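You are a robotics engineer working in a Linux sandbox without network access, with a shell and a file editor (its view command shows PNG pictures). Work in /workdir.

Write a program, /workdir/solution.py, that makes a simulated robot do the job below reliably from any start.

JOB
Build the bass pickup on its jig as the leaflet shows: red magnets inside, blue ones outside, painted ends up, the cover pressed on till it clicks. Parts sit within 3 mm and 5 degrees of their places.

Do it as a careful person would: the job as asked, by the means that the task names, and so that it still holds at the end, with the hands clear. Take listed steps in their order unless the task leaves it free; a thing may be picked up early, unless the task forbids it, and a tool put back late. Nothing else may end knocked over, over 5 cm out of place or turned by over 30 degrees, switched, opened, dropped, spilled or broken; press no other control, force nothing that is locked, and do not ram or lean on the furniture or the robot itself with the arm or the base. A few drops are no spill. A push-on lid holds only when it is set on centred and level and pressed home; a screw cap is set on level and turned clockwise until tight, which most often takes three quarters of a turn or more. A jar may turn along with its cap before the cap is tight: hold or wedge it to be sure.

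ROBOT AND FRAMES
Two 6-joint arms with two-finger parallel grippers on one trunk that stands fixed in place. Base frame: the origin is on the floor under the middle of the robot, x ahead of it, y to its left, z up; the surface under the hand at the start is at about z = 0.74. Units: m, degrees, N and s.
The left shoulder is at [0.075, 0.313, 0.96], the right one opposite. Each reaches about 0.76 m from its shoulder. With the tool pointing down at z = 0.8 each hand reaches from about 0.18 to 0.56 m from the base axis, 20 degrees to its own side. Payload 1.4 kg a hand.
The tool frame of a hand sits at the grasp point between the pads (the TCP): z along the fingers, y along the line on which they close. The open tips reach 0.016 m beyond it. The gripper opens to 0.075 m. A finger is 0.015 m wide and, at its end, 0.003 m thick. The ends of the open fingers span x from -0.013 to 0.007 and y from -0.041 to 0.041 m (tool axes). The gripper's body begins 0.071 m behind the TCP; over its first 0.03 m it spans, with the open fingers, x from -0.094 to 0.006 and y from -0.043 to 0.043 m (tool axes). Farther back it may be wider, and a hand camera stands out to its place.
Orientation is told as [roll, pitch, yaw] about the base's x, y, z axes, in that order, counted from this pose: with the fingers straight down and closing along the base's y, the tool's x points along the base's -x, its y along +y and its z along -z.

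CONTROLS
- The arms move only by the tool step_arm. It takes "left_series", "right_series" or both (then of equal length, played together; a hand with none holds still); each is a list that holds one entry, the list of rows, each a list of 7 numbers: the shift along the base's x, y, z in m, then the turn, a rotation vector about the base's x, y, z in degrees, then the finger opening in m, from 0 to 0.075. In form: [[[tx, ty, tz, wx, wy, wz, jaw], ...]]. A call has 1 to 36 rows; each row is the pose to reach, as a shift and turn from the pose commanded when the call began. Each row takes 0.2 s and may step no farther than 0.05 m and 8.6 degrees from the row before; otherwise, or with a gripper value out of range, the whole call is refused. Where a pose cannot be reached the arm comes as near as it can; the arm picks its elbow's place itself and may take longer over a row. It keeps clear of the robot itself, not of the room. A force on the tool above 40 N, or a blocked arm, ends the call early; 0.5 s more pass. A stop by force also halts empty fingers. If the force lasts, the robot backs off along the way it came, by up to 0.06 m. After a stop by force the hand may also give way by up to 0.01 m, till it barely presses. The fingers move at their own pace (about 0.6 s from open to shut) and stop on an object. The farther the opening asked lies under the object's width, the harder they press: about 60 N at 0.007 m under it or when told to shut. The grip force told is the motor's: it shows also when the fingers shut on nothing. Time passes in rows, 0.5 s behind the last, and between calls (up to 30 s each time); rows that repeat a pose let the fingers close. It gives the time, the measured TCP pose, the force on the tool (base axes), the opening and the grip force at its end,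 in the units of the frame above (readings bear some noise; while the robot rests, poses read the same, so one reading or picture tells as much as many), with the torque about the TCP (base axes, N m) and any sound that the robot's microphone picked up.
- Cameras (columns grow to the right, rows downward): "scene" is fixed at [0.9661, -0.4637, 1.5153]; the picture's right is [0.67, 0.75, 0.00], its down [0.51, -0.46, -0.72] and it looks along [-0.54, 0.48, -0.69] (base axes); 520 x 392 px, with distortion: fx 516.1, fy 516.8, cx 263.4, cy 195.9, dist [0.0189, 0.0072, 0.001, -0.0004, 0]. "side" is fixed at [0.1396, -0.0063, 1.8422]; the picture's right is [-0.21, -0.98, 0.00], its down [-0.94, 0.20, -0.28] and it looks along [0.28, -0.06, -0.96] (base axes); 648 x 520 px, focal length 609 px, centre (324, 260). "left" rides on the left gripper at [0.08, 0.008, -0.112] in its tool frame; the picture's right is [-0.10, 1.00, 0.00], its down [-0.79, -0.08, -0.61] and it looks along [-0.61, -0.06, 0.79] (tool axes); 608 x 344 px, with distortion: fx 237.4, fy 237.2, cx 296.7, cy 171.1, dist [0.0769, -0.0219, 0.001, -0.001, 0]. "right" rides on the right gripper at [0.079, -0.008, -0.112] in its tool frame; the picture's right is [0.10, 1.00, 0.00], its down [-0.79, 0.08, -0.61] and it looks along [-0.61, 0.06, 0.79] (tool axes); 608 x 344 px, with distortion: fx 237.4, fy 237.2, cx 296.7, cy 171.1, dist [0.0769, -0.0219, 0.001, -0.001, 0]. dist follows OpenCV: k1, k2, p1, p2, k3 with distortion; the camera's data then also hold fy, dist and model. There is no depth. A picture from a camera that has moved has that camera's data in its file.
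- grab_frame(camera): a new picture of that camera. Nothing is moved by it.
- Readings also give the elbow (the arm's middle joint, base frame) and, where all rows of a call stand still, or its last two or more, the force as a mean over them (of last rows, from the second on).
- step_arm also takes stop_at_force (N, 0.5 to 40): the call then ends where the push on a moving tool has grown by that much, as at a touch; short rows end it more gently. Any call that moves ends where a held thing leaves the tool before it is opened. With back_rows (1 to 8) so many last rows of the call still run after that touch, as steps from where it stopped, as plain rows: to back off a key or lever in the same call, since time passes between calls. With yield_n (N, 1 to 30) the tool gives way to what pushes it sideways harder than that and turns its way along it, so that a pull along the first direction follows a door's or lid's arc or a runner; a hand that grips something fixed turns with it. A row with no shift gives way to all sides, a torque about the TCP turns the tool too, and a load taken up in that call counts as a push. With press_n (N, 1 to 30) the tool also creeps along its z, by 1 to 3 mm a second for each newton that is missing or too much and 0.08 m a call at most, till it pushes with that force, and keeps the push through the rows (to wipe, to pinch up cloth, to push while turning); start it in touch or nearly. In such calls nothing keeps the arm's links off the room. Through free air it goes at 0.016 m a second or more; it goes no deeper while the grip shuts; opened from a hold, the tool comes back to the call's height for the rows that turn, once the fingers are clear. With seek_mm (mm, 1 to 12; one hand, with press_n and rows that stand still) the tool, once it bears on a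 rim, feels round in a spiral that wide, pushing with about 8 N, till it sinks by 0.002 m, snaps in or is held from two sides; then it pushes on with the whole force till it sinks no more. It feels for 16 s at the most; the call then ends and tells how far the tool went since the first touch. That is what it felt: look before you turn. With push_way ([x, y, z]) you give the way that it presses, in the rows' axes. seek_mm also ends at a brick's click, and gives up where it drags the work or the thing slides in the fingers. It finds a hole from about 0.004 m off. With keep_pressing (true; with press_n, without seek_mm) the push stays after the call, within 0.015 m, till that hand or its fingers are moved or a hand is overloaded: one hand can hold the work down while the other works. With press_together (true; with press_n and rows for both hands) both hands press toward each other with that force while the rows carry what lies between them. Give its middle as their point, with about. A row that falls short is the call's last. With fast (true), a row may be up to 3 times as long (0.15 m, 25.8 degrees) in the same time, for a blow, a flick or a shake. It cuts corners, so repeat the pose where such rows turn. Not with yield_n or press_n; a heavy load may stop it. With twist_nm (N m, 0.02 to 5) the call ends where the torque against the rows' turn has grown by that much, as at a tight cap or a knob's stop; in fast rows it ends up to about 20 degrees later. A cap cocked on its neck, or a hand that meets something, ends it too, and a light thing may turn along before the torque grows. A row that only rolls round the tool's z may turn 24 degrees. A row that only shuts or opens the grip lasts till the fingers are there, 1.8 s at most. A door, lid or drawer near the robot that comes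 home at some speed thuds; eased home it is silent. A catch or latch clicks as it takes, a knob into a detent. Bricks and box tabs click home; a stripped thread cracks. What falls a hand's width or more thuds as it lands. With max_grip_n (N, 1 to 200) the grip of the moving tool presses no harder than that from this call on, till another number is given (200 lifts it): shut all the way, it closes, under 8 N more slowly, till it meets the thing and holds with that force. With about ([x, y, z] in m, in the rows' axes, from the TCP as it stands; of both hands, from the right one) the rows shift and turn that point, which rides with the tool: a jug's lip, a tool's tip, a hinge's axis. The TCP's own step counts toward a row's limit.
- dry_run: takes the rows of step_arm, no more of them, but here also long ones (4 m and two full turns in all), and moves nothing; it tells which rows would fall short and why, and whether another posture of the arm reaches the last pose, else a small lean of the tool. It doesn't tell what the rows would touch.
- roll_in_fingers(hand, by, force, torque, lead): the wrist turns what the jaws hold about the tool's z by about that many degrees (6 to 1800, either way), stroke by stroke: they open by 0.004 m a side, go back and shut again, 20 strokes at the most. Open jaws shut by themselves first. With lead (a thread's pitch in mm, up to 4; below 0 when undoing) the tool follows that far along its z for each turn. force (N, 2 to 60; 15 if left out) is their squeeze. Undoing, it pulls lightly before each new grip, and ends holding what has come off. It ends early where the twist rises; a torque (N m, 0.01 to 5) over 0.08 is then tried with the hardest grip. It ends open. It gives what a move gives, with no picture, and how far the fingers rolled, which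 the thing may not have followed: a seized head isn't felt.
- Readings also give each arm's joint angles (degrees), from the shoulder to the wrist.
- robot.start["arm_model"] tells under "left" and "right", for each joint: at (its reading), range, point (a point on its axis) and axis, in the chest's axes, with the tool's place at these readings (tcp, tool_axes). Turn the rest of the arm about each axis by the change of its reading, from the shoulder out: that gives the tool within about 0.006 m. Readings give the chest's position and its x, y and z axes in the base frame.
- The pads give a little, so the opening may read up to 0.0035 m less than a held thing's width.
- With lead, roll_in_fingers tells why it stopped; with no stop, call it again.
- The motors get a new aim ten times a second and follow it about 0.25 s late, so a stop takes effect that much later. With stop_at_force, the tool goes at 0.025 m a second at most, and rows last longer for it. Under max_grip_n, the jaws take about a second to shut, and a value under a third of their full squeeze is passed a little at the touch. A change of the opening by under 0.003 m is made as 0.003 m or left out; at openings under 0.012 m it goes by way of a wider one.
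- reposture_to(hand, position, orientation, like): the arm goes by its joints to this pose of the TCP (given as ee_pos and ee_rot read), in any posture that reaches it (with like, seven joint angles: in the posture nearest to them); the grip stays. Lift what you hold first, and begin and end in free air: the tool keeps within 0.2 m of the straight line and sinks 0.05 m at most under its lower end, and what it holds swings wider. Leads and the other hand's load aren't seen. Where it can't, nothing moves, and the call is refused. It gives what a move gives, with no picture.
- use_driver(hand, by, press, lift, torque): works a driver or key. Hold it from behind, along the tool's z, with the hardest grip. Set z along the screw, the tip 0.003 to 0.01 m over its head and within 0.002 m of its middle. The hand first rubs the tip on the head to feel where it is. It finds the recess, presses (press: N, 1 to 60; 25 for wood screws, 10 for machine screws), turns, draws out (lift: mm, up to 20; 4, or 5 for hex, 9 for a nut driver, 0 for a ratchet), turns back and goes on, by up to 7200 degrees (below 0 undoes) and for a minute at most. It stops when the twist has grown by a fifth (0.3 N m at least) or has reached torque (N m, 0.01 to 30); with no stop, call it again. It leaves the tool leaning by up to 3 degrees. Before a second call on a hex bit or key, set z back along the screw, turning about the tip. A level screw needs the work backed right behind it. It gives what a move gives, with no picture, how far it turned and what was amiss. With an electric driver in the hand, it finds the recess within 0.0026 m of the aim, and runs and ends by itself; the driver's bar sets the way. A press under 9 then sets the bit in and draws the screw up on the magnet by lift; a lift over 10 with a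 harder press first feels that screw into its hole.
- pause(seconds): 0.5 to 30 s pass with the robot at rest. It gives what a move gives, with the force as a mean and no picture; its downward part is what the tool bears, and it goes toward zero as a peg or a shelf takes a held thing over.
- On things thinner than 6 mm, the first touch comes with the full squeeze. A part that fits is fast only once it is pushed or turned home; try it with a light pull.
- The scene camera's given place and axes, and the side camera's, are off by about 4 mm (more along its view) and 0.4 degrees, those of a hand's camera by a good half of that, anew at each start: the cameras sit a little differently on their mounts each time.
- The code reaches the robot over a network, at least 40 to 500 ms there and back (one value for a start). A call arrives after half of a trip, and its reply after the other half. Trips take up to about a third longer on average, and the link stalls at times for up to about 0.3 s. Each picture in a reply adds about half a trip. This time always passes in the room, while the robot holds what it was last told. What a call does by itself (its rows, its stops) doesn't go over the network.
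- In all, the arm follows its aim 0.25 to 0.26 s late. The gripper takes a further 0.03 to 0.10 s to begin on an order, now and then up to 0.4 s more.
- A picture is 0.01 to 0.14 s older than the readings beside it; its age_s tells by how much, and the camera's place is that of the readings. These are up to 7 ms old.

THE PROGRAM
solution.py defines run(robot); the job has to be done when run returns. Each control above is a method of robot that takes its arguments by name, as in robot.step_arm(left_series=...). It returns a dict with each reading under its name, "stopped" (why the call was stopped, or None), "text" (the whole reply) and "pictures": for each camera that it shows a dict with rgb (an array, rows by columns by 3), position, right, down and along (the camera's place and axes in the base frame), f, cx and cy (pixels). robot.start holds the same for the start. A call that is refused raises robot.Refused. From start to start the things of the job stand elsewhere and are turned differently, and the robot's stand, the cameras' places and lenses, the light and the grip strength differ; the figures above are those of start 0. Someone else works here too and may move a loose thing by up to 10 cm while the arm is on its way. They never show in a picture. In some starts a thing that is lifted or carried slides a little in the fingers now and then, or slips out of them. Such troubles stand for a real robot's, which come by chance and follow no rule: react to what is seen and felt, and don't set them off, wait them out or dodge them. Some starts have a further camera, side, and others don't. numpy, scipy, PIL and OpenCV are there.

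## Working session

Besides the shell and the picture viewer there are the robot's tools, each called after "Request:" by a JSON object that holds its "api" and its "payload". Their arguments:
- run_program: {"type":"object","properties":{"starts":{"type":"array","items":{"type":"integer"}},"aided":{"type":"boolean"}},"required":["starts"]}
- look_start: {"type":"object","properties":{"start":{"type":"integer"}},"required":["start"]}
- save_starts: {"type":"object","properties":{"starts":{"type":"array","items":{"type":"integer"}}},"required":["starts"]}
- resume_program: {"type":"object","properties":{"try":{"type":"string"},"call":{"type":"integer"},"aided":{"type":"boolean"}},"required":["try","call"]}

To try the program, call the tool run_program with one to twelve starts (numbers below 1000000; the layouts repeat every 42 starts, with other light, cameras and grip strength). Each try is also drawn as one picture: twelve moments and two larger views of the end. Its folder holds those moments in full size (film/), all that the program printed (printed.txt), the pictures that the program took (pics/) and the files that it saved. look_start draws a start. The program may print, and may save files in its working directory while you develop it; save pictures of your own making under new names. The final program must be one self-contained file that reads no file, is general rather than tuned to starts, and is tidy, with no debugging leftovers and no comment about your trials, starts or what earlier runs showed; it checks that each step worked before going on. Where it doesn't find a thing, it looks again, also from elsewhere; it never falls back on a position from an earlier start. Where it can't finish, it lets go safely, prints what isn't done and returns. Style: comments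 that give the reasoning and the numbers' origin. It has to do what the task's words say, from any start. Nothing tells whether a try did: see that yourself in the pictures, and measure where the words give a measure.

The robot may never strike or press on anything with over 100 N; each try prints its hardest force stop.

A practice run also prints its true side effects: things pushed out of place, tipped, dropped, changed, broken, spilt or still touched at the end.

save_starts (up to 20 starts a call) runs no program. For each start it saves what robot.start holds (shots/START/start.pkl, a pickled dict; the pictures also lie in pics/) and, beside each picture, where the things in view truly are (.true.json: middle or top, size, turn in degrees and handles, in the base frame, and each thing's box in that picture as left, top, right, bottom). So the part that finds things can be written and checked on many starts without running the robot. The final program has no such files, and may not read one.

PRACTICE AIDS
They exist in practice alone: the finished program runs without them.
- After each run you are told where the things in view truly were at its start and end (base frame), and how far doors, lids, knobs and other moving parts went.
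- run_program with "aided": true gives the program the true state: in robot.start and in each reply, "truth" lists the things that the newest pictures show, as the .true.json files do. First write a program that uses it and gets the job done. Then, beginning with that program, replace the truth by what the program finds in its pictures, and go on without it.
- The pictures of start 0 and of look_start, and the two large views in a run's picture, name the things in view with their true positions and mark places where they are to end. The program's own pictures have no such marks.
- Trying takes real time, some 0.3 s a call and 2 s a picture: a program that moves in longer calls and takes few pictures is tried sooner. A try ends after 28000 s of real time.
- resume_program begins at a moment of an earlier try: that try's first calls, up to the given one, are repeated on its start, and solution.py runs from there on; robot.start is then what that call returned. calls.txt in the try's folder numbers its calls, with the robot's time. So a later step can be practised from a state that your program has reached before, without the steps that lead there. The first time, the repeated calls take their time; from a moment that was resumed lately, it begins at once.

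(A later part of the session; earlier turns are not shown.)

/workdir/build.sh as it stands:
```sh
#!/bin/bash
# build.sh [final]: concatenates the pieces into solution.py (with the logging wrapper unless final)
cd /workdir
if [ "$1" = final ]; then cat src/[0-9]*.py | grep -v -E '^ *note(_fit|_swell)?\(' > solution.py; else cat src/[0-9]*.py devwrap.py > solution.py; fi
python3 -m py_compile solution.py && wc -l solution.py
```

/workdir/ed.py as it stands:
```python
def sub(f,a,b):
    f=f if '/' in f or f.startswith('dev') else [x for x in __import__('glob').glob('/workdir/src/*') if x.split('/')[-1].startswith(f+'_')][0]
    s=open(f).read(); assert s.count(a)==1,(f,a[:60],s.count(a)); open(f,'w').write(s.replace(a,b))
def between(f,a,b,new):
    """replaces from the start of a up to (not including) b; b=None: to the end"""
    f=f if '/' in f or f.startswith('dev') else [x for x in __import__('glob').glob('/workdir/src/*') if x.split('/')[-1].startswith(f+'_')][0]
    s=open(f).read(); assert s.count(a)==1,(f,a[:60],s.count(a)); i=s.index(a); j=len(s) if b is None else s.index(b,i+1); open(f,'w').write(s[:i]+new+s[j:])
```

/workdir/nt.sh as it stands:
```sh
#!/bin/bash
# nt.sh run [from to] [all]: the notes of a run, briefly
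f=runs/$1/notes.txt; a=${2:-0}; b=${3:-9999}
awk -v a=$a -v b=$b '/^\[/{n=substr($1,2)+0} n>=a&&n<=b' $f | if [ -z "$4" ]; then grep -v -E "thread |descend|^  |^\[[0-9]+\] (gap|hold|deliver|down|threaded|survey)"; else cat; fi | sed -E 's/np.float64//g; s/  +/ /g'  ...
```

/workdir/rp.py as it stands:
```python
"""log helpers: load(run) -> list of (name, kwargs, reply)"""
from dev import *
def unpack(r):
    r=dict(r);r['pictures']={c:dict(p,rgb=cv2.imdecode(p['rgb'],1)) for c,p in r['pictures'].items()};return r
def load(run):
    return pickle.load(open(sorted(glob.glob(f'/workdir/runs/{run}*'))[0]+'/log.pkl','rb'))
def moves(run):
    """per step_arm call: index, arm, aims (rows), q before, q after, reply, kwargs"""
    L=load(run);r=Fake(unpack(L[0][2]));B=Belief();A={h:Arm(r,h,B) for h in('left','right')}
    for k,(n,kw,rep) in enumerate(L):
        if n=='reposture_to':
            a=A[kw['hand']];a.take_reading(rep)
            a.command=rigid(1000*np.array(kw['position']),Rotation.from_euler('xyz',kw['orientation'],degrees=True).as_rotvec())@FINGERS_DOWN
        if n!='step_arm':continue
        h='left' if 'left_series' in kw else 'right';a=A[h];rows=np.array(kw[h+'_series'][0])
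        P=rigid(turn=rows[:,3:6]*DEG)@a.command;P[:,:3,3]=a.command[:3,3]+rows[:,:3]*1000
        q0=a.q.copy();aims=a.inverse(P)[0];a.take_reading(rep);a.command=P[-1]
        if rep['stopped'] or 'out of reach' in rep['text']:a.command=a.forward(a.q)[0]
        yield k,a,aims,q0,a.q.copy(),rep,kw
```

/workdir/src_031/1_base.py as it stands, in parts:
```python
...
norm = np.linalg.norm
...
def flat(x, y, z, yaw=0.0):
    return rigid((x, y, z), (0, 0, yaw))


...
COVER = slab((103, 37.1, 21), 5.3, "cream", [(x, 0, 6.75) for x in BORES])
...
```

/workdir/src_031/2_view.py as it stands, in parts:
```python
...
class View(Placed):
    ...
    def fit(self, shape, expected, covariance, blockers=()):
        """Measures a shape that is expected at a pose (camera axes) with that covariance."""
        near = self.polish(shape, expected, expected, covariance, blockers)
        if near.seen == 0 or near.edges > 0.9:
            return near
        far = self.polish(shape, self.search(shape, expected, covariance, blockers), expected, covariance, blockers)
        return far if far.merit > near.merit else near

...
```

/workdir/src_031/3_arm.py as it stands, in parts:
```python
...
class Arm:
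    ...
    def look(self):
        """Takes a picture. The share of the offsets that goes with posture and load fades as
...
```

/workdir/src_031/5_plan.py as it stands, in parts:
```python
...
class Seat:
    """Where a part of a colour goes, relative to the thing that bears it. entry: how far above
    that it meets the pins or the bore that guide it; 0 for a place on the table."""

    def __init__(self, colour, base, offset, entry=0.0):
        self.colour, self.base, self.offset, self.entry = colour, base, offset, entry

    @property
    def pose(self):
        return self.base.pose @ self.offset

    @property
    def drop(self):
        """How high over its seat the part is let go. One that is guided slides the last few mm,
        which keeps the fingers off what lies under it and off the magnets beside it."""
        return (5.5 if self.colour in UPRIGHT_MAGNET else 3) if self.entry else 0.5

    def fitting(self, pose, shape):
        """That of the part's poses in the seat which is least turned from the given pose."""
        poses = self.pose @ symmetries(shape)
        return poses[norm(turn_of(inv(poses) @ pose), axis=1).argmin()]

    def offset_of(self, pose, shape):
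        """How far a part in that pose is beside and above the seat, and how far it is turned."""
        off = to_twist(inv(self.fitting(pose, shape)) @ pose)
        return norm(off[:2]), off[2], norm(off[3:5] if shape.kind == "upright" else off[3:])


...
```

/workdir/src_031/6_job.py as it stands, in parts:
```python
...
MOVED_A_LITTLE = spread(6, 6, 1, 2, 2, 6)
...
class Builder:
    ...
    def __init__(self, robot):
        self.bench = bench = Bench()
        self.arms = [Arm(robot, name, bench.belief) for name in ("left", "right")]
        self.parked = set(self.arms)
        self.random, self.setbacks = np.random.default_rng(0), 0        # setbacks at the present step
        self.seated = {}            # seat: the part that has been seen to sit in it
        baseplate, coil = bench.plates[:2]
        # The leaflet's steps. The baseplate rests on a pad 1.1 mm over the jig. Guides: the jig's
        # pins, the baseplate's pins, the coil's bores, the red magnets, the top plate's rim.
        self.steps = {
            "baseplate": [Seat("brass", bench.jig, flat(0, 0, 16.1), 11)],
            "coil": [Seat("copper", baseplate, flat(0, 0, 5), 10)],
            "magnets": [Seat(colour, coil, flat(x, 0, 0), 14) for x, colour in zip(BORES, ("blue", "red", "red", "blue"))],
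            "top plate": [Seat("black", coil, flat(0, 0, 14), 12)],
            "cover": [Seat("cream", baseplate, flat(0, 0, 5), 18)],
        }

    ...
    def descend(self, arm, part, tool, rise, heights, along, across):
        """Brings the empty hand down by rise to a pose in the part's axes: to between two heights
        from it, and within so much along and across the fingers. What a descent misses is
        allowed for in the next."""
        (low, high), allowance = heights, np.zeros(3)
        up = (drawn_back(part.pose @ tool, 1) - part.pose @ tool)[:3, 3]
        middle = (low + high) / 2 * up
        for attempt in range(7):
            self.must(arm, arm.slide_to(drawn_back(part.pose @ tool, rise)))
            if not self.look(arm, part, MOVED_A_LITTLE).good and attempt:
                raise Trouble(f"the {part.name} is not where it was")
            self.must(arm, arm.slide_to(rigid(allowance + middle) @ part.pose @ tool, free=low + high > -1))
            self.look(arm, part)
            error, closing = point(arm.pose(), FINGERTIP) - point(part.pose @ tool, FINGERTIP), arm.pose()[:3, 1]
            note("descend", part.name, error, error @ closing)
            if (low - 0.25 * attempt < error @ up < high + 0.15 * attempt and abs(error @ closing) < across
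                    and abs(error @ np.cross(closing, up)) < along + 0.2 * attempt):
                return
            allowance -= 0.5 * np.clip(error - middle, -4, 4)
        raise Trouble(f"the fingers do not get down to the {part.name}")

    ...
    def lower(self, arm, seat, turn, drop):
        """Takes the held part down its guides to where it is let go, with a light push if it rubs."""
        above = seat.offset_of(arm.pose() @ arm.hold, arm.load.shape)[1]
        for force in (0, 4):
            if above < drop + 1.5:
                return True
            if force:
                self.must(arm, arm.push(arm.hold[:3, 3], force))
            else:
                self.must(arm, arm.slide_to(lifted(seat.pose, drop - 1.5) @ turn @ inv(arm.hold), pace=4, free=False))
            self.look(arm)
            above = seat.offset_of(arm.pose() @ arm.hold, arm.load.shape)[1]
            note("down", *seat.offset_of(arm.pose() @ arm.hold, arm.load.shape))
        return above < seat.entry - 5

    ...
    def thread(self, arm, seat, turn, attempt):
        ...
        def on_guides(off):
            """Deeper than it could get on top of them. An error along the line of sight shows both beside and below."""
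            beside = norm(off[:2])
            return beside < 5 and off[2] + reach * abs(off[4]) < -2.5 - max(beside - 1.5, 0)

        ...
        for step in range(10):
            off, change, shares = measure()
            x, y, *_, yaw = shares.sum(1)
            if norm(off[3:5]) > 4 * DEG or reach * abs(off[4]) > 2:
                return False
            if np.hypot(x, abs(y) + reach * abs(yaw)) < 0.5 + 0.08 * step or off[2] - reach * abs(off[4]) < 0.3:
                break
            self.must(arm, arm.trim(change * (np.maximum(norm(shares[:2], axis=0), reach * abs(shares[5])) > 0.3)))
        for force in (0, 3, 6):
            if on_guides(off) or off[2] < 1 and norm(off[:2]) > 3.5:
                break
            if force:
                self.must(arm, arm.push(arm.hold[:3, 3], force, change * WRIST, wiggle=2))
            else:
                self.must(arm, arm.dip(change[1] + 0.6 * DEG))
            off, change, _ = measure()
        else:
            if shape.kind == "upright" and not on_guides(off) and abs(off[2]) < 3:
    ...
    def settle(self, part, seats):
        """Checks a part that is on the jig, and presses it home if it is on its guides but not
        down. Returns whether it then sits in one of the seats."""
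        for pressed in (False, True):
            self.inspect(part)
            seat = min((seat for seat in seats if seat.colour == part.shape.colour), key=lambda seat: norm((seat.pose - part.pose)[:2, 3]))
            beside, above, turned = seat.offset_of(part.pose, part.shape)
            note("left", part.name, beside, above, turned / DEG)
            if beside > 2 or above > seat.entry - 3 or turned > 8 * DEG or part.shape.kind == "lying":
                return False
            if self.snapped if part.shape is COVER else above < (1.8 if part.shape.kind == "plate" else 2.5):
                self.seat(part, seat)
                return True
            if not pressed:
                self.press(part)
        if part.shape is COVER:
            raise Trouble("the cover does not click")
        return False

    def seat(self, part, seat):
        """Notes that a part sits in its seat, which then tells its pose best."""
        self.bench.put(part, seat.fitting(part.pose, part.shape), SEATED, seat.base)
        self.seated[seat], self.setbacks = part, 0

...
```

View /workdir/v/m.png

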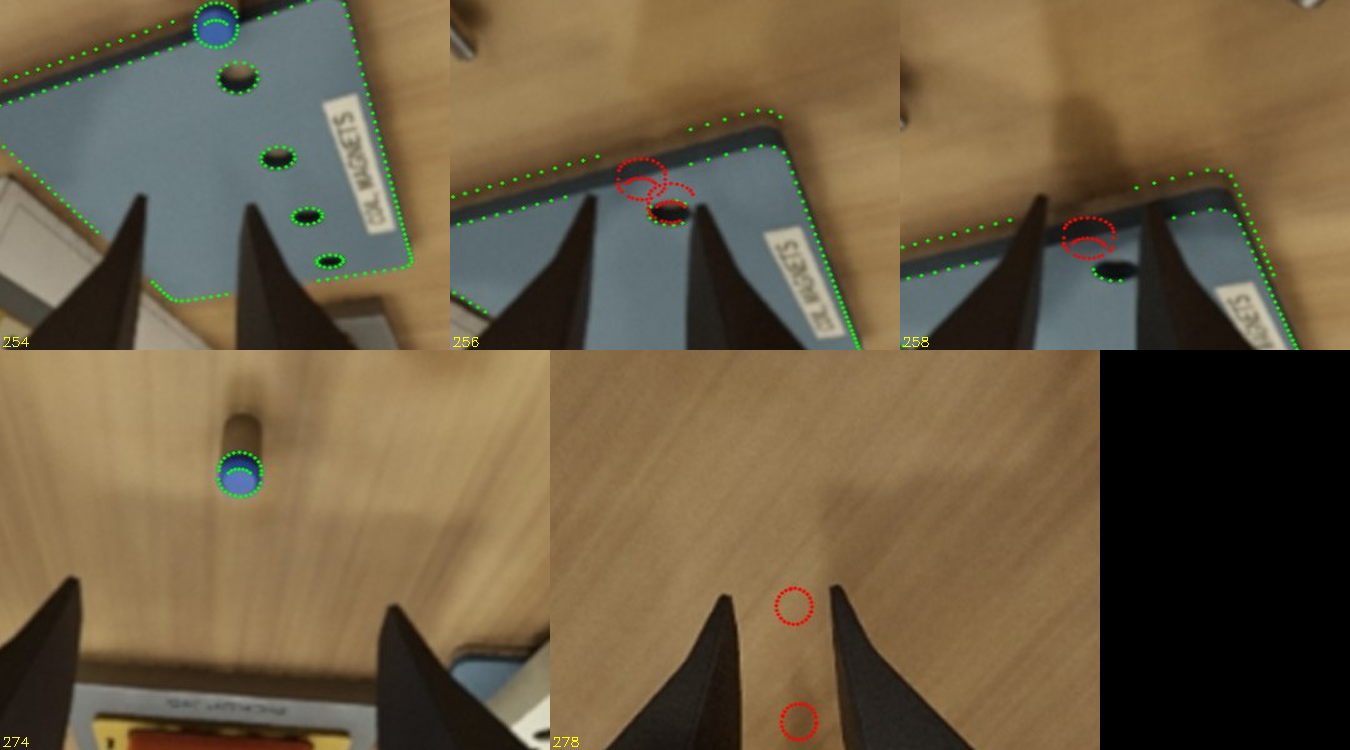

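```bash
cd /workdir && ./nt.sh 031_start49 250 277 a | grep -E "blue|survey"; ./nt.sh 031_start49 0 90 a | grep -E "blue|survey|basepl";  ./nt.sh 030_start45 279 296 a | grep -E "blue|survey"; cat jt.py | head -12; python3 jt.py 031_start49 253 258
```

```text
[252] route blue magnet right c5.5 lean-24 x2 z12.9 yaw60
[258] descend blue magnet [-1.66 0.93 0.45] 1.90
[259] TROUBLE the fingers did not close on the blue magnet
[276] survey 
 blue magnet [473.80 23.00 761.20] -74 0 
 blue magnet [ 379.90 -303.30 740.20] 37 0
[276] route blue magnet right c3.3 lean-36 x1 z5.2 yaw37 ->rest [352.00 -2.00]
[15] survey 
 baseplate [525.00 340.10 751.40] -174 11 
 blue magnet [ 382.30 -170.20 740.00] 0 0 
 blue magnet [ 436.60 -258.70 740.00] 0 0
[15] route baseplate left c0.4 lean-8 x-10 z-1.0 yaw6
[23] descend baseplate [-2.06 -0.94 -1.35] -0.83
[29] TROUBLE the baseplate slipped out of the fingers
[48] survey 
 baseplate [445.20 50.90 755.90] -89 0 
 blue magnet [ 385.30 -169.80 740.00] 0 0 
 blue magnet [ 438.90 -258.00 740.00] 0 0
[50] left baseplate 28.38 -0.17 0.86
[50] route baseplate left c4.3 lean-8 x-18 z1.4 yaw-89
[58] descend baseplate [-4.20 1.35 -0.19] -4.16
[62] descend baseplate [-0.73 0.52 -0.33] -0.72
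[64] TROUBLE the baseplate slipped out of the fingers
[83] survey 
 baseplate [445.20 52.90 755.90] -89 0 
 blue magnet [ 385.50 -168.70 740.00] 0 0 
 blue magnet [ 439.20 -257.10 740.00] 0 0
[85] left baseplate 28.14 -0.08 0.57
[85] route baseplate left c5.2 lean-0 x-2 z0.4 yaw-89
[295] survey 
 blue magnet [566.20 -25.00 761.20] -89 0 
 blue magnet [411.50 62.40 740.00] 0 0
[295] route blue magnet left c4.2 lean28 x-2 z13.0 yaw-150
"""jt.py run from to: per move the last aim, the joints reached, force"""
from rp import *
for k,a,aims,q0,q,rep,kw in moves(sys.argv[1]):
    if int(sys.argv[2])<=k<=int(sys.argv[3]):print(k,a.name[0],len(aims),'q',(q/DEG).round(1),'aim-q',((aims[-1]-q)/DEG).round(1),'moved',((q-q0)/DEG).round(1),'F',np.round(rep[a.name+'_wrist_force']).astype(int),'z',round(rep[a.name+'_ee_pos'][2]*1000))
253 r 19 q [  3.3  25.  108.4  34.   72.2 -54.3] aim-q [-0.4 -1.5  1.  -1.2 -0.7 -0.6] moved [-40.  -33.6  60.3 -24.9 -33.1 -96.3] F [3 0 0] z 831
255 r 10 q [  3.2  31.  112.2  25.6  72.6 -54.2] aim-q [-0.4  1.1  0.5 -0.6  0.6  0.6] moved [-0.1  6.   3.8 -8.4  0.4  0.1] F [0 0 1] z 782
257 r 7 q [  3.2  33.9 113.1  22.2  72.7 -53.9] aim-q [-0.4  1.3  0.7 -1.4  0.6  0.5] moved [ 0.   2.9  0.9 -3.4  0.1  0.3] F [0 0 3] z 763
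```

```bash
cd /workdir && python3 - <<'E'
from ed import *
sub('5','''    that it meets the pins or the bore that guide it; 0 for a place on the table."""

    def __init__(self, colour, base, offset, entry=0.0):
        self.colour, self.base, self.offset, self.entry = colour, base, offset, entry
''','''    that it meets the pins or the bore that guide it; 0 for a place on the table. step: how much
    lower it meets a second guide."""

    def __init__(self, colour, base, offset, entry=0.0, step=0.0):
        self.colour, self.base, self.offset, self.entry = colour, base, offset, entry
        self.guided = entry - step - 2.5        # lower than it could get on top of its guides
''')
sub('6','''the coil's bores, the red magnets, the top plate's rim.''','''the coil's bores, the red magnets; for the cover the top plate's
        # rim and, 4 mm lower, the coil's. It is aimed a little toward the second.''')
sub('6','''flat(0, 0, 5), 18)]''','''flat(0, 0, 5), 17, 3)]''')
sub('6','''            """Deeper than it could get on top of them. An error along the line of sight shows both beside and below."""
            beside = norm(off[:2])
            return beside < 5 and off[2] + reach * abs(off[4]) < -2.5 - max(beside - 1.5, 0)''','''            """An error along the line of sight shows both beside and below."""
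            beside = norm(off[:2])
            return beside < 5 and seat.entry + off[2] + reach * abs(off[4]) < seat.guided - max(beside - 1.5, 0)''')
sub('6','''        for force in (0, 3, 6):
''','''        for force in (0, 3, 6, 6) if shape is COVER else (0, 3, 6):
''')
sub('6','''return above < seat.entry - 5''','''return above < seat.guided - 2.5''')
sub('6','''above > seat.entry - 3 or''','''above > seat.guided or''')
sub('6','''            if not self.look(arm, part, MOVED_A_LITTLE).good and attempt:
''','''            fit = self.look(arm, part, MOVED_A_LITTLE)
            if not fit.good and (attempt or fit.seen > 0.5 and fit.colour < 0.1):
''')
E
./build.sh
```

```text
1921 solution.py
```

Request:
{"api": "run_program", "payload": {"starts": [28,30,32,33,34,35,37,39,40,41,90,65]}}

```text
start 28: the program ran to its end; ended at 735 s after 365 calls; force stops 0; side effects: none; picture: runs/032_start28/film.png
truly, at the start (base frame, m): brass baseplate middle [0.491, 0.39, 0.764], turned -8.0 degrees; copper coil middle [0.553, -0.06, 0.759], turned -64.0 degrees; short magnet middle [0.443, -0.052, 0.752], turned -16.0 degrees; tall magnet middle [0.431, -0.206, 0.753], turned 4.0 degrees; tall magnet middle [0.467, -0.018, 0.753], turned 19.0 degrees; short magnet middle [0.435, -0.111, 0.752], turned 67.0 degrees; top plate middle [0.523, 0.303, 0.759], turned -1.0 degrees; pickup cover middle [0.522, 0.233, 0.76], turned -1.0 degrees; plate board middle [0.516, 0.306, 0.748], turned -91.0 degrees; yellow patch plug middle [0.51, -0.286, 0.747], turned 2.0 degrees; yellow patch lead middle [0.53, -0.409, 0.743]; red patch plug middle [0.51, 0.485, 0.747], turned -178.0 degrees; yellow patch plug middle [0.55, -0.286, 0.747], turned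 2.0 degrees; pickup jig middle [0.52, 0.1, 0.753], turned -90.0 degrees; red patch plug middle [0.55, 0.485, 0.747], turned -178.0 degrees; blue patch plug middle [0.59, -0.286, 0.747], turned 2.0 degrees
truly, at the end (base frame, m): brass baseplate middle [0.52, 0.1, 0.763], turned -90.0 degrees; copper coil middle [0.52, 0.1, 0.768], turned -90.0 degrees; short magnet middle [0.519, 0.072, 0.773], turned 44.0 degrees; tall magnet middle [0.519, 0.091, 0.774], turned 79.0 degrees; tall magnet middle [0.52, 0.11, 0.774], turned -115.0 degrees; short magnet middle [0.52, 0.129, 0.773], turned -53.0 degrees; top plate middle [0.52, 0.1, 0.777], turned -90.0 degrees; pickup cover middle [0.52, 0.1, 0.771], turned -90.0 degrees; red patch plug middle [0.51, 0.485, 0.747], turned -178.0 degrees; yellow patch plug middle [0.51, -0.286, 0.747], turned 2.0 degrees; plate board middle [0.516, 0.306, 0.748], turned -91.0 degrees; yellow patch lead middle [0.53, -0.409, 0.743]; red patch plug middle [0.55, 0.485, 0.747], turned -178.0 degrees; yellow patch plug middle [0.55, -0.286, 0.747], turned 2.0 degrees; green patch plug middle [0.59, 0.485, 0.747], turned -178.0 degrees; blue patch plug middle [0.59, -0.286, 0.747], turned 2.0 degrees
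truly, parts that move: middle fret slides from 0 (shut) to 2 (open) mm: 0 at the start, 0 to 0 on the way, 0 at the end
Setback: the blue magnet is not where it was
The pickup is built and its cover has clicked.
cpu 97 s, calls 365, t 735.1

start 30: the program ran to its end; ended at 784 s after 362 calls; force stops 0; side effects: none; picture: runs/032_start30/film.png
truly, at the start (base frame, m): brass baseplate middle [0.41, 0.207, 0.761], turned 43.0 degrees; copper coil middle [0.385, -0.22, 0.754], turned -74.0 degrees; short magnet middle [0.44, -0.243, 0.756], turned -90.0 degrees; tall magnet middle [0.44, -0.199, 0.758], turned -90.0 degrees; tall magnet middle [0.383, -0.354, 0.753], turned -45.0 degrees; short magnet middle [0.471, -0.169, 0.752], turned 15.0 degrees; top plate middle [0.464, 0.162, 0.759], turned -3.0 degrees; pickup cover middle [0.403, 0.09, 0.76], turned -37.0 degrees; yellow patch lead middle [0.48, -0.559, 0.743]; yellow patch plug middle [0.46, -0.436, 0.747], turned 2.0 degrees; plate board middle [0.458, 0.165, 0.748], turned -93.0 degrees; pickup jig middle [0.47, -0.05, 0.753], turned -90.0 degrees; yellow patch plug middle [0.5, -0.436, 0.747], turned 2.0 degrees; blue patch lead middle [0.56, -0.559, 0.743]; blue patch plug middle [0.54, -0.436, 0.747], turned 2.0 degrees; blue patch plug middle [0.58, -0.436, 0.747], turned 2.0 degrees
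truly, at the end (base frame, m): brass baseplate middle [0.469, -0.05, 0.763], turned -90.0 degrees; copper coil middle [0.469, -0.049, 0.768], turned 90.0 degrees; short magnet middle [0.469, -0.02, 0.773], turned -165.0 degrees; tall magnet middle [0.469, -0.059, 0.774], turned 15.0 degrees; tall magnet middle [0.469, -0.04, 0.774], turned -117.0 degrees; short magnet middle [0.469, -0.078, 0.773], turned 105.0 degrees; top plate middle [0.469, -0.049, 0.777], turned -89.0 degrees; pickup cover middle [0.469, -0.05, 0.771], turned -89.0 degrees; yellow patch plug middle [0.46, -0.436, 0.747], turned 2.0 degrees; red patch plug middle [0.46, 0.335, 0.747], turned -178.0 degrees; red patch lead middle [0.481, 0.459, 0.743]; yellow patch plug middle [0.5, -0.436, 0.747], turned 2.0 degrees; red patch plug middle [0.5, 0.335, 0.747], turned -178.0 degrees; magnet board middle [0.47, -0.265, 0.746], turned -90.0 degrees; yellow patch lead middle [0.48, -0.559, 0.743]; blue patch plug middle [0.54, -0.436, 0.747], turned 2.0 degrees
truly, parts that move: middle fret slides from 0 (shut) to 2 (open) mm: 0 at the start, 0 to 0 on the way, 0 at the end
The pickup is built and its cover has clicked.
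cpu 80 s, calls 362, t 783.7

start 32: the program ran to its end; ended at 1153 s after 587 calls; force stops 0; side effects: none; picture: runs/032_start32/film.png
truly, at the start (base frame, m): brass baseplate middle [0.384, 0.207, 0.756], turned -174.0 degrees; copper coil middle [0.455, -0.223, 0.759], turned -134.0 degrees; short magnet middle [0.388, -0.275, 0.752], turned 92.0 degrees; tall magnet middle [0.383, -0.354, 0.753], turned 177.0 degrees; tall magnet middle [0.386, -0.175, 0.753], turned 125.0 degrees; short magnet middle [0.44, -0.331, 0.756], turned -90.0 degrees; top plate middle [0.477, 0.162, 0.759], turned 0.0 degrees; pickup cover middle [0.47, 0.101, 0.76], turned -6.0 degrees; plate board middle [0.47, 0.165, 0.748], turned -90.0 degrees; pickup jig middle [0.47, -0.05, 0.753], turned -90.0 degrees; magnet board middle [0.47, -0.265, 0.746], turned -90.0 degrees; red patch plug middle [0.46, 0.335, 0.747], turned -178.0 degrees; pickup leaflet middle [0.634, -0.05, 0.883], turned -90.0 degrees; red patch plug middle [0.5, 0.335, 0.747], turned -178.0 degrees; yellow patch plug middle [0.46, -0.436, 0.747], turned 2.0 degrees; green patch plug middle [0.54, 0.335, 0.747], turned -178.0 degrees
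truly, at the end (base frame, m): brass baseplate middle [0.469, -0.05, 0.763], turned 90.0 degrees; copper coil middle [0.469, -0.049, 0.768], turned -90.0 degrees; short magnet middle [0.469, -0.079, 0.773], turned -177.0 degrees; tall magnet middle [0.469, -0.039, 0.774], turned -103.0 degrees; tall magnet middle [0.469, -0.059, 0.774], turned -136.0 degrees; short magnet middle [0.469, -0.02, 0.773], turned 30.0 degrees; top plate middle [0.469, -0.05, 0.777], turned -89.0 degrees; pickup cover middle [0.469, -0.05, 0.771], turned -89.0 degrees; yellow patch plug middle [0.46, -0.436, 0.747], turned 2.0 degrees; red patch plug middle [0.46, 0.335, 0.747], turned -178.0 degrees; yellow patch plug middle [0.5, -0.436, 0.747], turned 2.0 degrees; magnet board middle [0.47, -0.265, 0.746], turned -90.0 degrees; red patch lead middle [0.481, 0.459, 0.743]; red patch plug middle [0.5, 0.335, 0.747], turned -178.0 degrees; blue patch plug middle [0.54, -0.436, 0.747], turned 2.0 degrees; yellow patch lead middle [0.48, -0.559, 0.743]
truly, parts that move: middle fret slides from 0 (shut) to 2 (open) mm: 0 at the start, 0 to 0 on the way, 0 at the end
Setback: the coil does not go down
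Setback: the red magnet does not go down
The pickup is built and its cover has clicked.
cpu 124 s, calls 587, t 1152.5

start 33: the program ran to its end; ended at 972 s after 507 calls; force stops 0; side effects: none; picture: runs/032_start33/film.png
truly, at the start (base frame, m): brass baseplate middle [0.41, 0.306, 0.76], turned 28.0 degrees; copper coil middle [0.482, -0.303, 0.759], turned -85.0 degrees; short magnet middle [0.392, -0.214, 0.752], turned 38.0 degrees; tall magnet middle [0.389, -0.112, 0.753], turned -68.0 degrees; tall magnet middle [0.539, -0.1, 0.753], turned -95.0 degrees; short magnet middle [0.396, -0.307, 0.752], turned -174.0 degrees; top plate middle [0.476, 0.212, 0.759], turned 0.0 degrees; pickup cover middle [0.379, 0.132, 0.758], turned 25.0 degrees; plate board middle [0.47, 0.215, 0.748], turned -90.0 degrees; pickup jig middle [0.47, 0.0, 0.753], turned -90.0 degrees; magnet board middle [0.47, -0.215, 0.746], turned -90.0 degrees; red patch plug middle [0.46, 0.385, 0.747], turned -178.0 degrees; red patch plug middle [0.5, 0.385, 0.747], turned -178.0 degrees; pickup leaflet middle [0.634, 0.0, 0.883], turned -90.0 degrees; green patch plug middle [0.54, 0.385, 0.747], turned -178.0 degrees; green patch plug middle [0.58, 0.385, 0.747], turned -178.0 degrees
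truly, at the end (base frame, m): brass baseplate middle [0.47, 0.0, 0.763], turned -90.0 degrees; copper coil middle [0.47, 0.0, 0.768], turned 90.0 degrees; short magnet middle [0.469, -0.029, 0.773], turned 162.0 degrees; tall magnet middle [0.47, -0.01, 0.774], turned 49.0 degrees; tall magnet middle [0.47, 0.009, 0.774], turned 63.0 degrees; short magnet middle [0.469, 0.029, 0.773], turned -19.0 degrees; top plate middle [0.47, -0.001, 0.777], turned -90.0 degrees; pickup cover middle [0.47, 0.0, 0.771], turned 90.0 degrees; yellow patch plug middle [0.46, -0.385, 0.747], turned 0.0 degrees; red patch plug middle [0.46, 0.385, 0.747], turned -178.0 degrees; yellow patch plug middle [0.5, -0.386, 0.747], turned 1.0 degrees; yellow patch lead middle [0.48, -0.509, 0.743]; red patch plug middle [0.5, 0.385, 0.747], turned -178.0 degrees; red patch lead middle [0.48, 0.509, 0.743]; blue patch plug middle [0.54, -0.385, 0.747], turned 2.0 degrees; magnet board middle [0.47, -0.215, 0.746], turned -90.0 degrees
truly, parts that move: middle fret slides from 0 (shut) to 2 (open) mm: 0 at the start, 0 to 0 on the way, 0 at the end
Setback: the coil slipped out of the fingers
The pickup is built and its cover has clicked.
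cpu 89 s, calls 507, t 971.6

start 34: the program ran to its end; ended at 737 s after 322 calls; force stops 0; side effects: none; picture: runs/032_start34/film.png
truly, at the start (base frame, m): brass baseplate middle [0.431, 0.21, 0.754], turned -106.0 degrees; copper coil middle [0.57, -0.299, 0.759], turned -72.0 degrees; short magnet middle [0.432, -0.291, 0.752], turned -105.0 degrees; tall magnet middle [0.522, -0.216, 0.753], turned 25.0 degrees; tall magnet middle [0.431, -0.388, 0.753], turned 29.0 degrees; short magnet middle [0.429, -0.257, 0.752], turned -146.0 degrees; top plate middle [0.527, 0.112, 0.759], turned 0.0 degrees; pickup cover middle [0.527, 0.042, 0.76], turned 0.0 degrees; magnet board middle [0.52, -0.315, 0.746], turned -90.0 degrees; plate board middle [0.52, 0.115, 0.748], turned -90.0 degrees; pickup jig middle [0.52, -0.1, 0.753], turned -90.0 degrees; yellow patch plug middle [0.51, -0.486, 0.747], turned 2.0 degrees; yellow patch plug middle [0.55, -0.486, 0.747], turned 2.0 degrees; red patch plug middle [0.51, 0.285, 0.747], turned -178.0 degrees; blue patch plug middle [0.59, -0.486, 0.747], turned 2.0 degrees; pickup leaflet middle [0.688, -0.081, 0.883], turned -90.0 degrees
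truly, at the end (base frame, m): brass baseplate middle [0.519, -0.1, 0.763], turned -90.0 degrees; copper coil middle [0.52, -0.1, 0.768], turned 90.0 degrees; short magnet middle [0.52, -0.129, 0.773], turned 165.0 degrees; tall magnet middle [0.519, -0.091, 0.774], turned 85.0 degrees; tall magnet middle [0.52, -0.11, 0.774], turned -45.0 degrees; short magnet middle [0.52, -0.071, 0.773], turned 62.0 degrees; top plate middle [0.52, -0.101, 0.777], turned 89.0 degrees; pickup cover middle [0.519, -0.1, 0.771], turned 89.0 degrees; yellow patch plug middle [0.51, -0.486, 0.747], turned 2.0 degrees; magnet board middle [0.52, -0.315, 0.746], turned -90.0 degrees; red patch plug middle [0.51, 0.285, 0.747], turned -178.0 degrees; red patch lead middle [0.531, 0.409, 0.743]; yellow patch plug middle [0.55, -0.486, 0.747], turned 2.0 degrees; red patch plug middle [0.55, 0.285, 0.747], turned -178.0 degrees; blue patch plug middle [0.59, -0.486, 0.747], turned 2.0 degrees; yellow patch lead middle [0.53, -0.609, 0.743]
truly, parts that move: middle fret slides from 0 (shut) to 2 (open) mm: 0 at the start, 0 to 0 on the way, 0 at the end
Setback: the blue magnet is not where it was
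The pickup is built and its cover has clicked.
cpu 111 s, calls 322, t 736.8

start 35: the program ran to its end; ended at 1208 s after 630 calls; force stops 0; side effects: none; picture: runs/032_start35/film.png
truly, at the start (base frame, m): brass baseplate middle [0.547, 0.166, 0.764], turned -164.0 degrees; copper coil middle [0.553, -0.368, 0.759], turned 152.0 degrees; short magnet middle [0.446, -0.317, 0.752], turned -44.0 degrees; tall magnet middle [0.477, -0.217, 0.753], turned 144.0 degrees; tall magnet middle [0.546, -0.216, 0.753], turned -76.0 degrees; short magnet middle [0.427, -0.396, 0.752], turned -155.0 degrees; top plate middle [0.527, 0.112, 0.759], turned 0.0 degrees; pickup cover middle [0.425, 0.184, 0.756], turned -82.0 degrees; red patch lead middle [0.531, 0.409, 0.743]; red patch plug middle [0.51, 0.285, 0.747], turned -178.0 degrees; red patch plug middle [0.55, 0.285, 0.747], turned -178.0 degrees; yellow patch plug middle [0.51, -0.486, 0.747], turned 2.0 degrees; green patch lead middle [0.61, 0.409, 0.743]; green patch plug middle [0.59, 0.285, 0.747], turned -178.0 degrees; yellow patch plug middle [0.55, -0.486, 0.747], turned 2.0 degrees; yellow patch lead middle [0.53, -0.609, 0.743]
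truly, at the end (base frame, m): brass baseplate middle [0.52, -0.1, 0.763], turned -90.0 degrees; copper coil middle [0.52, -0.101, 0.768], turned -90.0 degrees; short magnet middle [0.52, -0.13, 0.773], turned 63.0 degrees; tall magnet middle [0.52, -0.111, 0.774], turned -101.0 degrees; tall magnet middle [0.52, -0.091, 0.774], turned -65.0 degrees; short magnet middle [0.52, -0.072, 0.773], turned -38.0 degrees; top plate middle [0.52, -0.101, 0.777], turned 90.0 degrees; pickup cover middle [0.52, -0.1, 0.771], turned -90.0 degrees; yellow patch plug middle [0.51, -0.486, 0.747], turned 2.0 degrees; red patch plug middle [0.51, 0.285, 0.747], turned -178.0 degrees; red patch lead middle [0.531, 0.409, 0.743]; magnet board middle [0.52, -0.315, 0.746], turned -90.0 degrees; yellow patch plug middle [0.55, -0.486, 0.747], turned 2.0 degrees; red patch plug middle [0.55, 0.285, 0.747], turned -178.0 degrees; blue patch plug middle [0.59, -0.486, 0.747], turned 2.0 degrees; yellow patch lead middle [0.53, -0.609, 0.743]
Setback: the baseplate slipped out of the fingers
Setback: the cover does not go down
The pickup is built and its cover has clicked.
cpu 165 s, calls 630, t 1208.1

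start 37: the program ran to its end; ended at 529 s after 268 calls; force stops 0; side effects: none; picture: runs/032_start37/film.png
truly, at the start (base frame, m): brass baseplate middle [0.566, 0.251, 0.757], turned -88.0 degrees; copper coil middle [0.583, -0.335, 0.759], turned 92.0 degrees; short magnet middle [0.443, -0.212, 0.752], turned 103.0 degrees; tall magnet middle [0.434, -0.348, 0.753], turned -30.0 degrees; tall magnet middle [0.49, -0.287, 0.758], turned -90.0 degrees; short magnet middle [0.517, -0.161, 0.752], turned 75.0 degrees; top plate middle [0.514, 0.165, 0.759], turned 1.0 degrees; pickup cover middle [0.515, 0.095, 0.76], turned 1.0 degrees; magnet board middle [0.52, -0.265, 0.746], turned -90.0 degrees; pickup jig middle [0.52, -0.05, 0.753], turned -90.0 degrees; red patch plug middle [0.51, 0.335, 0.747], turned -178.0 degrees; red patch lead middle [0.531, 0.459, 0.743]; red patch plug middle [0.55, 0.335, 0.747], turned -178.0 degrees; pickup leaflet middle [0.684, -0.031, 0.883], turned -90.0 degrees; yellow patch plug middle [0.51, -0.436, 0.747], turned 2.0 degrees; green patch plug middle [0.59, 0.335, 0.747], turned -178.0 degrees
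truly, at the end (base frame, m): brass baseplate middle [0.519, -0.05, 0.763], turned -90.0 degrees; copper coil middle [0.519, -0.049, 0.768], turned -90.0 degrees; short magnet middle [0.52, -0.078, 0.773], turned -122.0 degrees; tall magnet middle [0.519, -0.059, 0.774], turned 105.0 degrees; tall magnet middle [0.519, -0.04, 0.774], turned 135.0 degrees; short magnet middle [0.519, -0.02, 0.773], turned 76.0 degrees; top plate middle [0.519, -0.049, 0.777], turned -89.0 degrees; pickup cover middle [0.519, -0.05, 0.771], turned -89.0 degrees; red patch plug middle [0.51, 0.335, 0.747], turned -178.0 degrees; yellow patch plug middle [0.51, -0.436, 0.747], turned 2.0 degrees; red patch lead middle [0.531, 0.459, 0.743]; red patch plug middle [0.55, 0.335, 0.747], turned -178.0 degrees; yellow patch plug middle [0.55, -0.436, 0.747], turned 2.0 degrees; magnet board middle [0.52, -0.265, 0.746], turned -90.0 degrees; yellow patch lead middle [0.53, -0.559, 0.743]; green patch plug middle [0.59, 0.335, 0.747], turned -178.0 degrees
truly, parts that move: middle fret slides from 0 (shut) to 2 (open) mm: 0 at the start, 0 to 0 on the way, 0 at the end
The pickup is built and its cover has clicked.
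cpu 71 s, calls 268, t 528.9

start 39: the program ran to its end; ended at 951 s after 462 calls; force stops 0; side effects: none; picture: runs/032_start39/film.png
truly, at the start (base frame, m): brass baseplate middle [0.439, 0.256, 0.757], turned 15.0 degrees; copper coil middle [0.561, -0.239, 0.759], turned -86.0 degrees; short magnet middle [0.425, -0.289, 0.752], turned -113.0 degrees; tall magnet middle [0.565, -0.167, 0.753], turned 150.0 degrees; tall magnet middle [0.548, -0.359, 0.753], turned -57.0 degrees; short magnet middle [0.426, -0.356, 0.752], turned 39.0 degrees; top plate middle [0.527, 0.162, 0.759], turned 0.0 degrees; pickup cover middle [0.527, 0.092, 0.76], turned 0.0 degrees; plate board middle [0.52, 0.165, 0.748], turned -90.0 degrees; pickup jig middle [0.52, -0.05, 0.753], turned -90.0 degrees; red patch plug middle [0.51, 0.335, 0.747], turned -178.0 degrees; yellow patch plug middle [0.51, -0.436, 0.747], turned 2.0 degrees; red patch plug middle [0.55, 0.335, 0.747], turned -178.0 degrees; yellow patch lead middle [0.53, -0.559, 0.743]; pickup leaflet middle [0.684, -0.05, 0.883], turned -90.0 degrees; yellow patch plug middle [0.55, -0.436, 0.747], turned 2.0 degrees
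truly, at the end (base frame, m): brass baseplate middle [0.519, -0.05, 0.763], turned -90.0 degrees; copper coil middle [0.519, -0.05, 0.768], turned 90.0 degrees; short magnet middle [0.519, -0.079, 0.773], turned 15.0 degrees; tall magnet middle [0.519, -0.06, 0.774], turned 165.0 degrees; tall magnet middle [0.519, -0.04, 0.774], turned 165.0 degrees; short magnet middle [0.519, -0.02, 0.773], turned -45.0 degrees; top plate middle [0.519, -0.05, 0.777], turned -90.0 degrees; pickup cover middle [0.519, -0.05, 0.771], turned 90.0 degrees; yellow patch plug middle [0.51, -0.436, 0.747], turned 2.0 degrees; red patch plug middle [0.51, 0.335, 0.747], turned -178.0 degrees; magnet board middle [0.52, -0.265, 0.746], turned -90.0 degrees; yellow patch plug middle [0.55, -0.436, 0.747], turned 2.0 degrees; red patch lead middle [0.531, 0.459, 0.743]; red patch plug middle [0.55, 0.335, 0.747], turned -178.0 degrees; yellow patch lead middle [0.53, -0.559, 0.743]; blue patch plug middle [0.59, -0.436, 0.747], turned 2.0 degrees
truly, parts that move: middle fret slides from 0 (shut) to 2 (open) mm: 0 at the start, 0 to 0 on the way, 0 at the end
Setback: the cover does not go down
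The pickup is built and its cover has clicked.
cpu 89 s, calls 462, t 950.7

start 40: the program ran to its end; ended at 1220 s after 646 calls; force stops 0; side effects: none; picture: runs/032_start40/film.png
truly, at the start (base frame, m): brass baseplate middle [0.457, 0.32, 0.762], turned -26.0 degrees; copper coil middle [0.559, -0.235, 0.759], turned 50.0 degrees; short magnet middle [0.429, -0.224, 0.752], turned -147.0 degrees; tall magnet middle [0.442, -0.116, 0.753], turned 33.0 degrees; tall magnet middle [0.462, -0.259, 0.753], turned -179.0 degrees; short magnet middle [0.523, -0.064, 0.752], turned -27.0 degrees; top plate middle [0.509, 0.258, 0.759], turned 5.0 degrees; pickup cover middle [0.514, 0.188, 0.76], turned 5.0 degrees; yellow patch plug middle [0.51, -0.336, 0.747], turned 2.0 degrees; yellow patch lead middle [0.53, -0.459, 0.743]; red patch plug middle [0.51, 0.435, 0.747], turned -178.0 degrees; yellow patch plug middle [0.55, -0.336, 0.747], turned 2.0 degrees; red patch lead middle [0.531, 0.559, 0.743]; red patch plug middle [0.55, 0.435, 0.747], turned -178.0 degrees; plate board middle [0.502, 0.26, 0.748], turned -85.0 degrees; blue patch plug middle [0.59, -0.336, 0.747], turned 2.0 degrees
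truly, at the end (base frame, m): brass baseplate middle [0.519, 0.05, 0.763], turned -90.0 degrees; copper coil middle [0.519, 0.051, 0.768], turned 90.0 degrees; short magnet middle [0.519, 0.021, 0.773], turned -86.0 degrees; tall magnet middle [0.52, 0.041, 0.774], turned 69.0 degrees; tall magnet middle [0.52, 0.06, 0.774], turned -105.0 degrees; short magnet middle [0.519, 0.08, 0.773], turned 163.0 degrees; top plate middle [0.519, 0.051, 0.777], turned -89.0 degrees; pickup cover middle [0.519, 0.05, 0.771], turned -89.0 degrees; red patch plug middle [0.51, 0.435, 0.747], turned -178.0 degrees; plate board middle [0.502, 0.26, 0.748], turned -85.0 degrees; yellow patch plug middle [0.51, -0.336, 0.747], turned 2.0 degrees; red patch plug middle [0.55, 0.435, 0.747], turned -178.0 degrees; yellow patch lead middle [0.53, -0.459, 0.743]; red patch lead middle [0.531, 0.559, 0.743]; yellow patch plug middle [0.55, -0.336, 0.747], turned 2.0 degrees; green patch plug middle [0.59, 0.435, 0.747], turned -178.0 degrees
truly, parts that move: middle fret slides from 0 (shut) to 2 (open) mm: 0 at the start, 0 to 0 on the way, 0 at the end
Setback: the blue magnet does not go down
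Setback: the blue magnet is not where it should be
Setback: the blue magnet is not where it should be
The pickup is built and its cover has clicked.
cpu 149 s, calls 646, t 1219.9

start 41: the program ran to its end; ended at 707 s after 308 calls; force stops 0; side effects: none; picture: runs/032_start41/film.png
truly, at the start (base frame, m): brass baseplate middle [0.404, 0.354, 0.759], turned 176.0 degrees; copper coil middle [0.51, -0.102, 0.759], turned 73.0 degrees; short magnet middle [0.423, -0.072, 0.752], turned 109.0 degrees; tall magnet middle [0.482, -0.26, 0.753], turned 63.0 degrees; tall magnet middle [0.414, -0.261, 0.753], turned 43.0 degrees; short magnet middle [0.38, -0.142, 0.752], turned -55.0 degrees; top plate middle [0.462, 0.25, 0.759], turned -6.0 degrees; pickup cover middle [0.454, 0.181, 0.76], turned -6.0 degrees; plate board middle [0.455, 0.254, 0.748], turned -96.0 degrees; yellow patch plug middle [0.46, -0.336, 0.747], turned 2.0 degrees; yellow patch lead middle [0.48, -0.459, 0.743]; yellow patch plug middle [0.5, -0.336, 0.747], turned 2.0 degrees; pickup jig middle [0.47, 0.05, 0.753], turned -90.0 degrees; red patch plug middle [0.46, 0.435, 0.747], turned -178.0 degrees; blue patch plug middle [0.54, -0.336, 0.747], turned 2.0 degrees; red patch plug middle [0.5, 0.435, 0.747], turned -178.0 degrees
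truly, at the end (base frame, m): brass baseplate middle [0.47, 0.049, 0.763], turned 90.0 degrees; copper coil middle [0.469, 0.049, 0.768], turned 90.0 degrees; short magnet middle [0.469, 0.02, 0.773], turned -104.0 degrees; tall magnet middle [0.469, 0.059, 0.774], turned -73.0 degrees; tall magnet middle [0.469, 0.039, 0.774], turned -33.0 degrees; short magnet middle [0.469, 0.078, 0.773], turned -41.0 degrees; top plate middle [0.469, 0.049, 0.777], turned -90.0 degrees; pickup cover middle [0.47, 0.049, 0.771], turned -90.0 degrees; yellow patch plug middle [0.46, -0.336, 0.747], turned 2.0 degrees; red patch plug middle [0.46, 0.435, 0.747], turned -178.0 degrees; yellow patch lead middle [0.48, -0.459, 0.743]; yellow patch plug middle [0.5, -0.336, 0.747], turned 2.0 degrees; red patch plug middle [0.5, 0.435, 0.747], turned -178.0 degrees; plate board middle [0.455, 0.254, 0.748], turned -96.0 degrees; red patch lead middle [0.481, 0.559, 0.743]; blue patch plug middle [0.54, -0.336, 0.747], turned 2.0 degrees
truly, parts that move: middle fret slides from 0 (shut) to 2 (open) mm: 0 at the start, 0 to 0 on the way, 0 at the end
Setback: the baseplate is not where it was
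The pickup is built and its cover has clicked.
cpu 89 s, calls 308, t 707.3

start 90: the program ran to its end; ended at 505 s after 255 calls; force stops 0; side effects: none; picture: runs/032_start90/film.png
truly, at the start (base frame, m): brass baseplate middle [0.449, 0.204, 0.764], turned 71.0 degrees; copper coil middle [0.526, -0.375, 0.759], turned -120.0 degrees; short magnet middle [0.378, -0.307, 0.752], turned 57.0 degrees; tall magnet middle [0.44, -0.249, 0.758], turned -90.0 degrees; tall magnet middle [0.457, -0.407, 0.753], turned 164.0 degrees; short magnet middle [0.396, -0.251, 0.752], turned -165.0 degrees; top plate middle [0.477, 0.112, 0.759], turned 0.0 degrees; pickup cover middle [0.396, 0.056, 0.76], turned -8.0 degrees; pickup jig middle [0.47, -0.1, 0.753], turned -90.0 degrees; magnet board middle [0.47, -0.315, 0.746], turned -90.0 degrees; plate board middle [0.47, 0.115, 0.748], turned -90.0 degrees; pickup leaflet middle [0.637, -0.083, 0.883], turned -89.0 degrees; red patch plug middle [0.46, 0.285, 0.747], turned -178.0 degrees; yellow patch plug middle [0.46, -0.486, 0.747], turned 2.0 degrees; red patch plug middle [0.5, 0.285, 0.747], turned -178.0 degrees; yellow patch plug middle [0.5, -0.486, 0.747], turned 2.0 degrees
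truly, at the end (base frame, m): brass baseplate middle [0.47, -0.1, 0.763], turned 90.0 degrees; copper coil middle [0.47, -0.1, 0.768], turned -90.0 degrees; short magnet middle [0.47, -0.129, 0.773], turned 147.0 degrees; tall magnet middle [0.47, -0.11, 0.774], turned 0.0 degrees; tall magnet middle [0.47, -0.091, 0.774], turned -105.0 degrees; short magnet middle [0.47, -0.072, 0.773], turned -75.0 degrees; top plate middle [0.47, -0.1, 0.777], turned -90.0 degrees; pickup cover middle [0.47, -0.1, 0.771], turned 90.0 degrees; red patch lead middle [0.481, 0.409, 0.743]; red patch plug middle [0.46, 0.285, 0.747], turned -178.0 degrees; yellow patch plug middle [0.46, -0.486, 0.747], turned 2.0 degrees; magnet board middle [0.471, -0.315, 0.746], turned -91.0 degrees; red patch plug middle [0.5, 0.285, 0.747], turned -178.0 degrees; yellow patch plug middle [0.5, -0.486, 0.747], turned 2.0 degrees; green patch plug middle [0.54, 0.285, 0.747], turned -178.0 degrees; green patch lead middle [0.56, 0.409, 0.743]
truly, parts that move: middle fret slides from 0 (shut) to 2 (open) mm: 0 at the start, 0 to 0 on the way, 0 at the end
The pickup is built and its cover has clicked.
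cpu 67 s, calls 255, t 504.8

start 65: the program ran to its end; ended at 1000 s after 558 calls; force stops 0; side effects: none; picture: runs/032_start65/film.png
truly, at the start (base frame, m): brass baseplate middle [0.402, 0.387, 0.76], turned 13.0 degrees; copper coil middle [0.378, -0.05, 0.754], turned -61.0 degrees; short magnet middle [0.393, -0.177, 0.752], turned 156.0 degrees; tall magnet middle [0.527, -0.023, 0.753], turned -80.0 degrees; tall magnet middle [0.477, -0.012, 0.753], turned 129.0 degrees; short magnet middle [0.389, -0.149, 0.752], turned 168.0 degrees; top plate middle [0.462, 0.312, 0.759], turned -1.0 degrees; pickup cover middle [0.407, 0.207, 0.756], turned -8.0 degrees; magnet board middle [0.47, -0.115, 0.746], turned -90.0 degrees; plate board middle [0.456, 0.315, 0.748], turned -91.0 degrees; pickup jig middle [0.47, 0.1, 0.753], turned -90.0 degrees; red patch plug middle [0.46, 0.485, 0.747], turned -178.0 degrees; yellow patch plug middle [0.46, -0.286, 0.747], turned 2.0 degrees; red patch plug middle [0.5, 0.485, 0.747], turned -178.0 degrees; pickup leaflet middle [0.634, 0.1, 0.883], turned -90.0 degrees; yellow patch plug middle [0.5, -0.286, 0.747], turned 2.0 degrees
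truly, at the end (base frame, m): brass baseplate middle [0.47, 0.099, 0.763], turned -90.0 degrees; copper coil middle [0.469, 0.099, 0.768], turned -90.0 degrees; short magnet middle [0.47, 0.07, 0.772], turned 75.0 degrees; tall magnet middle [0.469, 0.089, 0.774], turned 135.0 degrees; tall magnet middle [0.469, 0.109, 0.774], turned -165.0 degrees; short magnet middle [0.469, 0.128, 0.772], turned -167.0 degrees; top plate middle [0.469, 0.1, 0.777], turned -90.0 degrees; pickup cover middle [0.47, 0.099, 0.771], turned -90.0 degrees; yellow patch lead middle [0.48, -0.409, 0.743]; yellow patch plug middle [0.46, -0.286, 0.747], turned 2.0 degrees; plate board middle [0.456, 0.315, 0.748], turned -91.0 degrees; red patch plug middle [0.46, 0.485, 0.747], turned -178.0 degrees; yellow patch plug middle [0.5, -0.286, 0.747], turned 2.0 degrees; red patch plug middle [0.5, 0.485, 0.747], turned -178.0 degrees; blue patch plug middle [0.54, -0.286, 0.747], turned 2.0 degrees; blue patch lead middle [0.56, -0.409, 0.743]
Setback: the baseplate slipped out of the fingers
Setback: the coil slipped out of the fingers
Setback: the cover does not go down
The pickup is built and its cover has clicked.
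cpu 127 s, calls 558, t 1000.0
```

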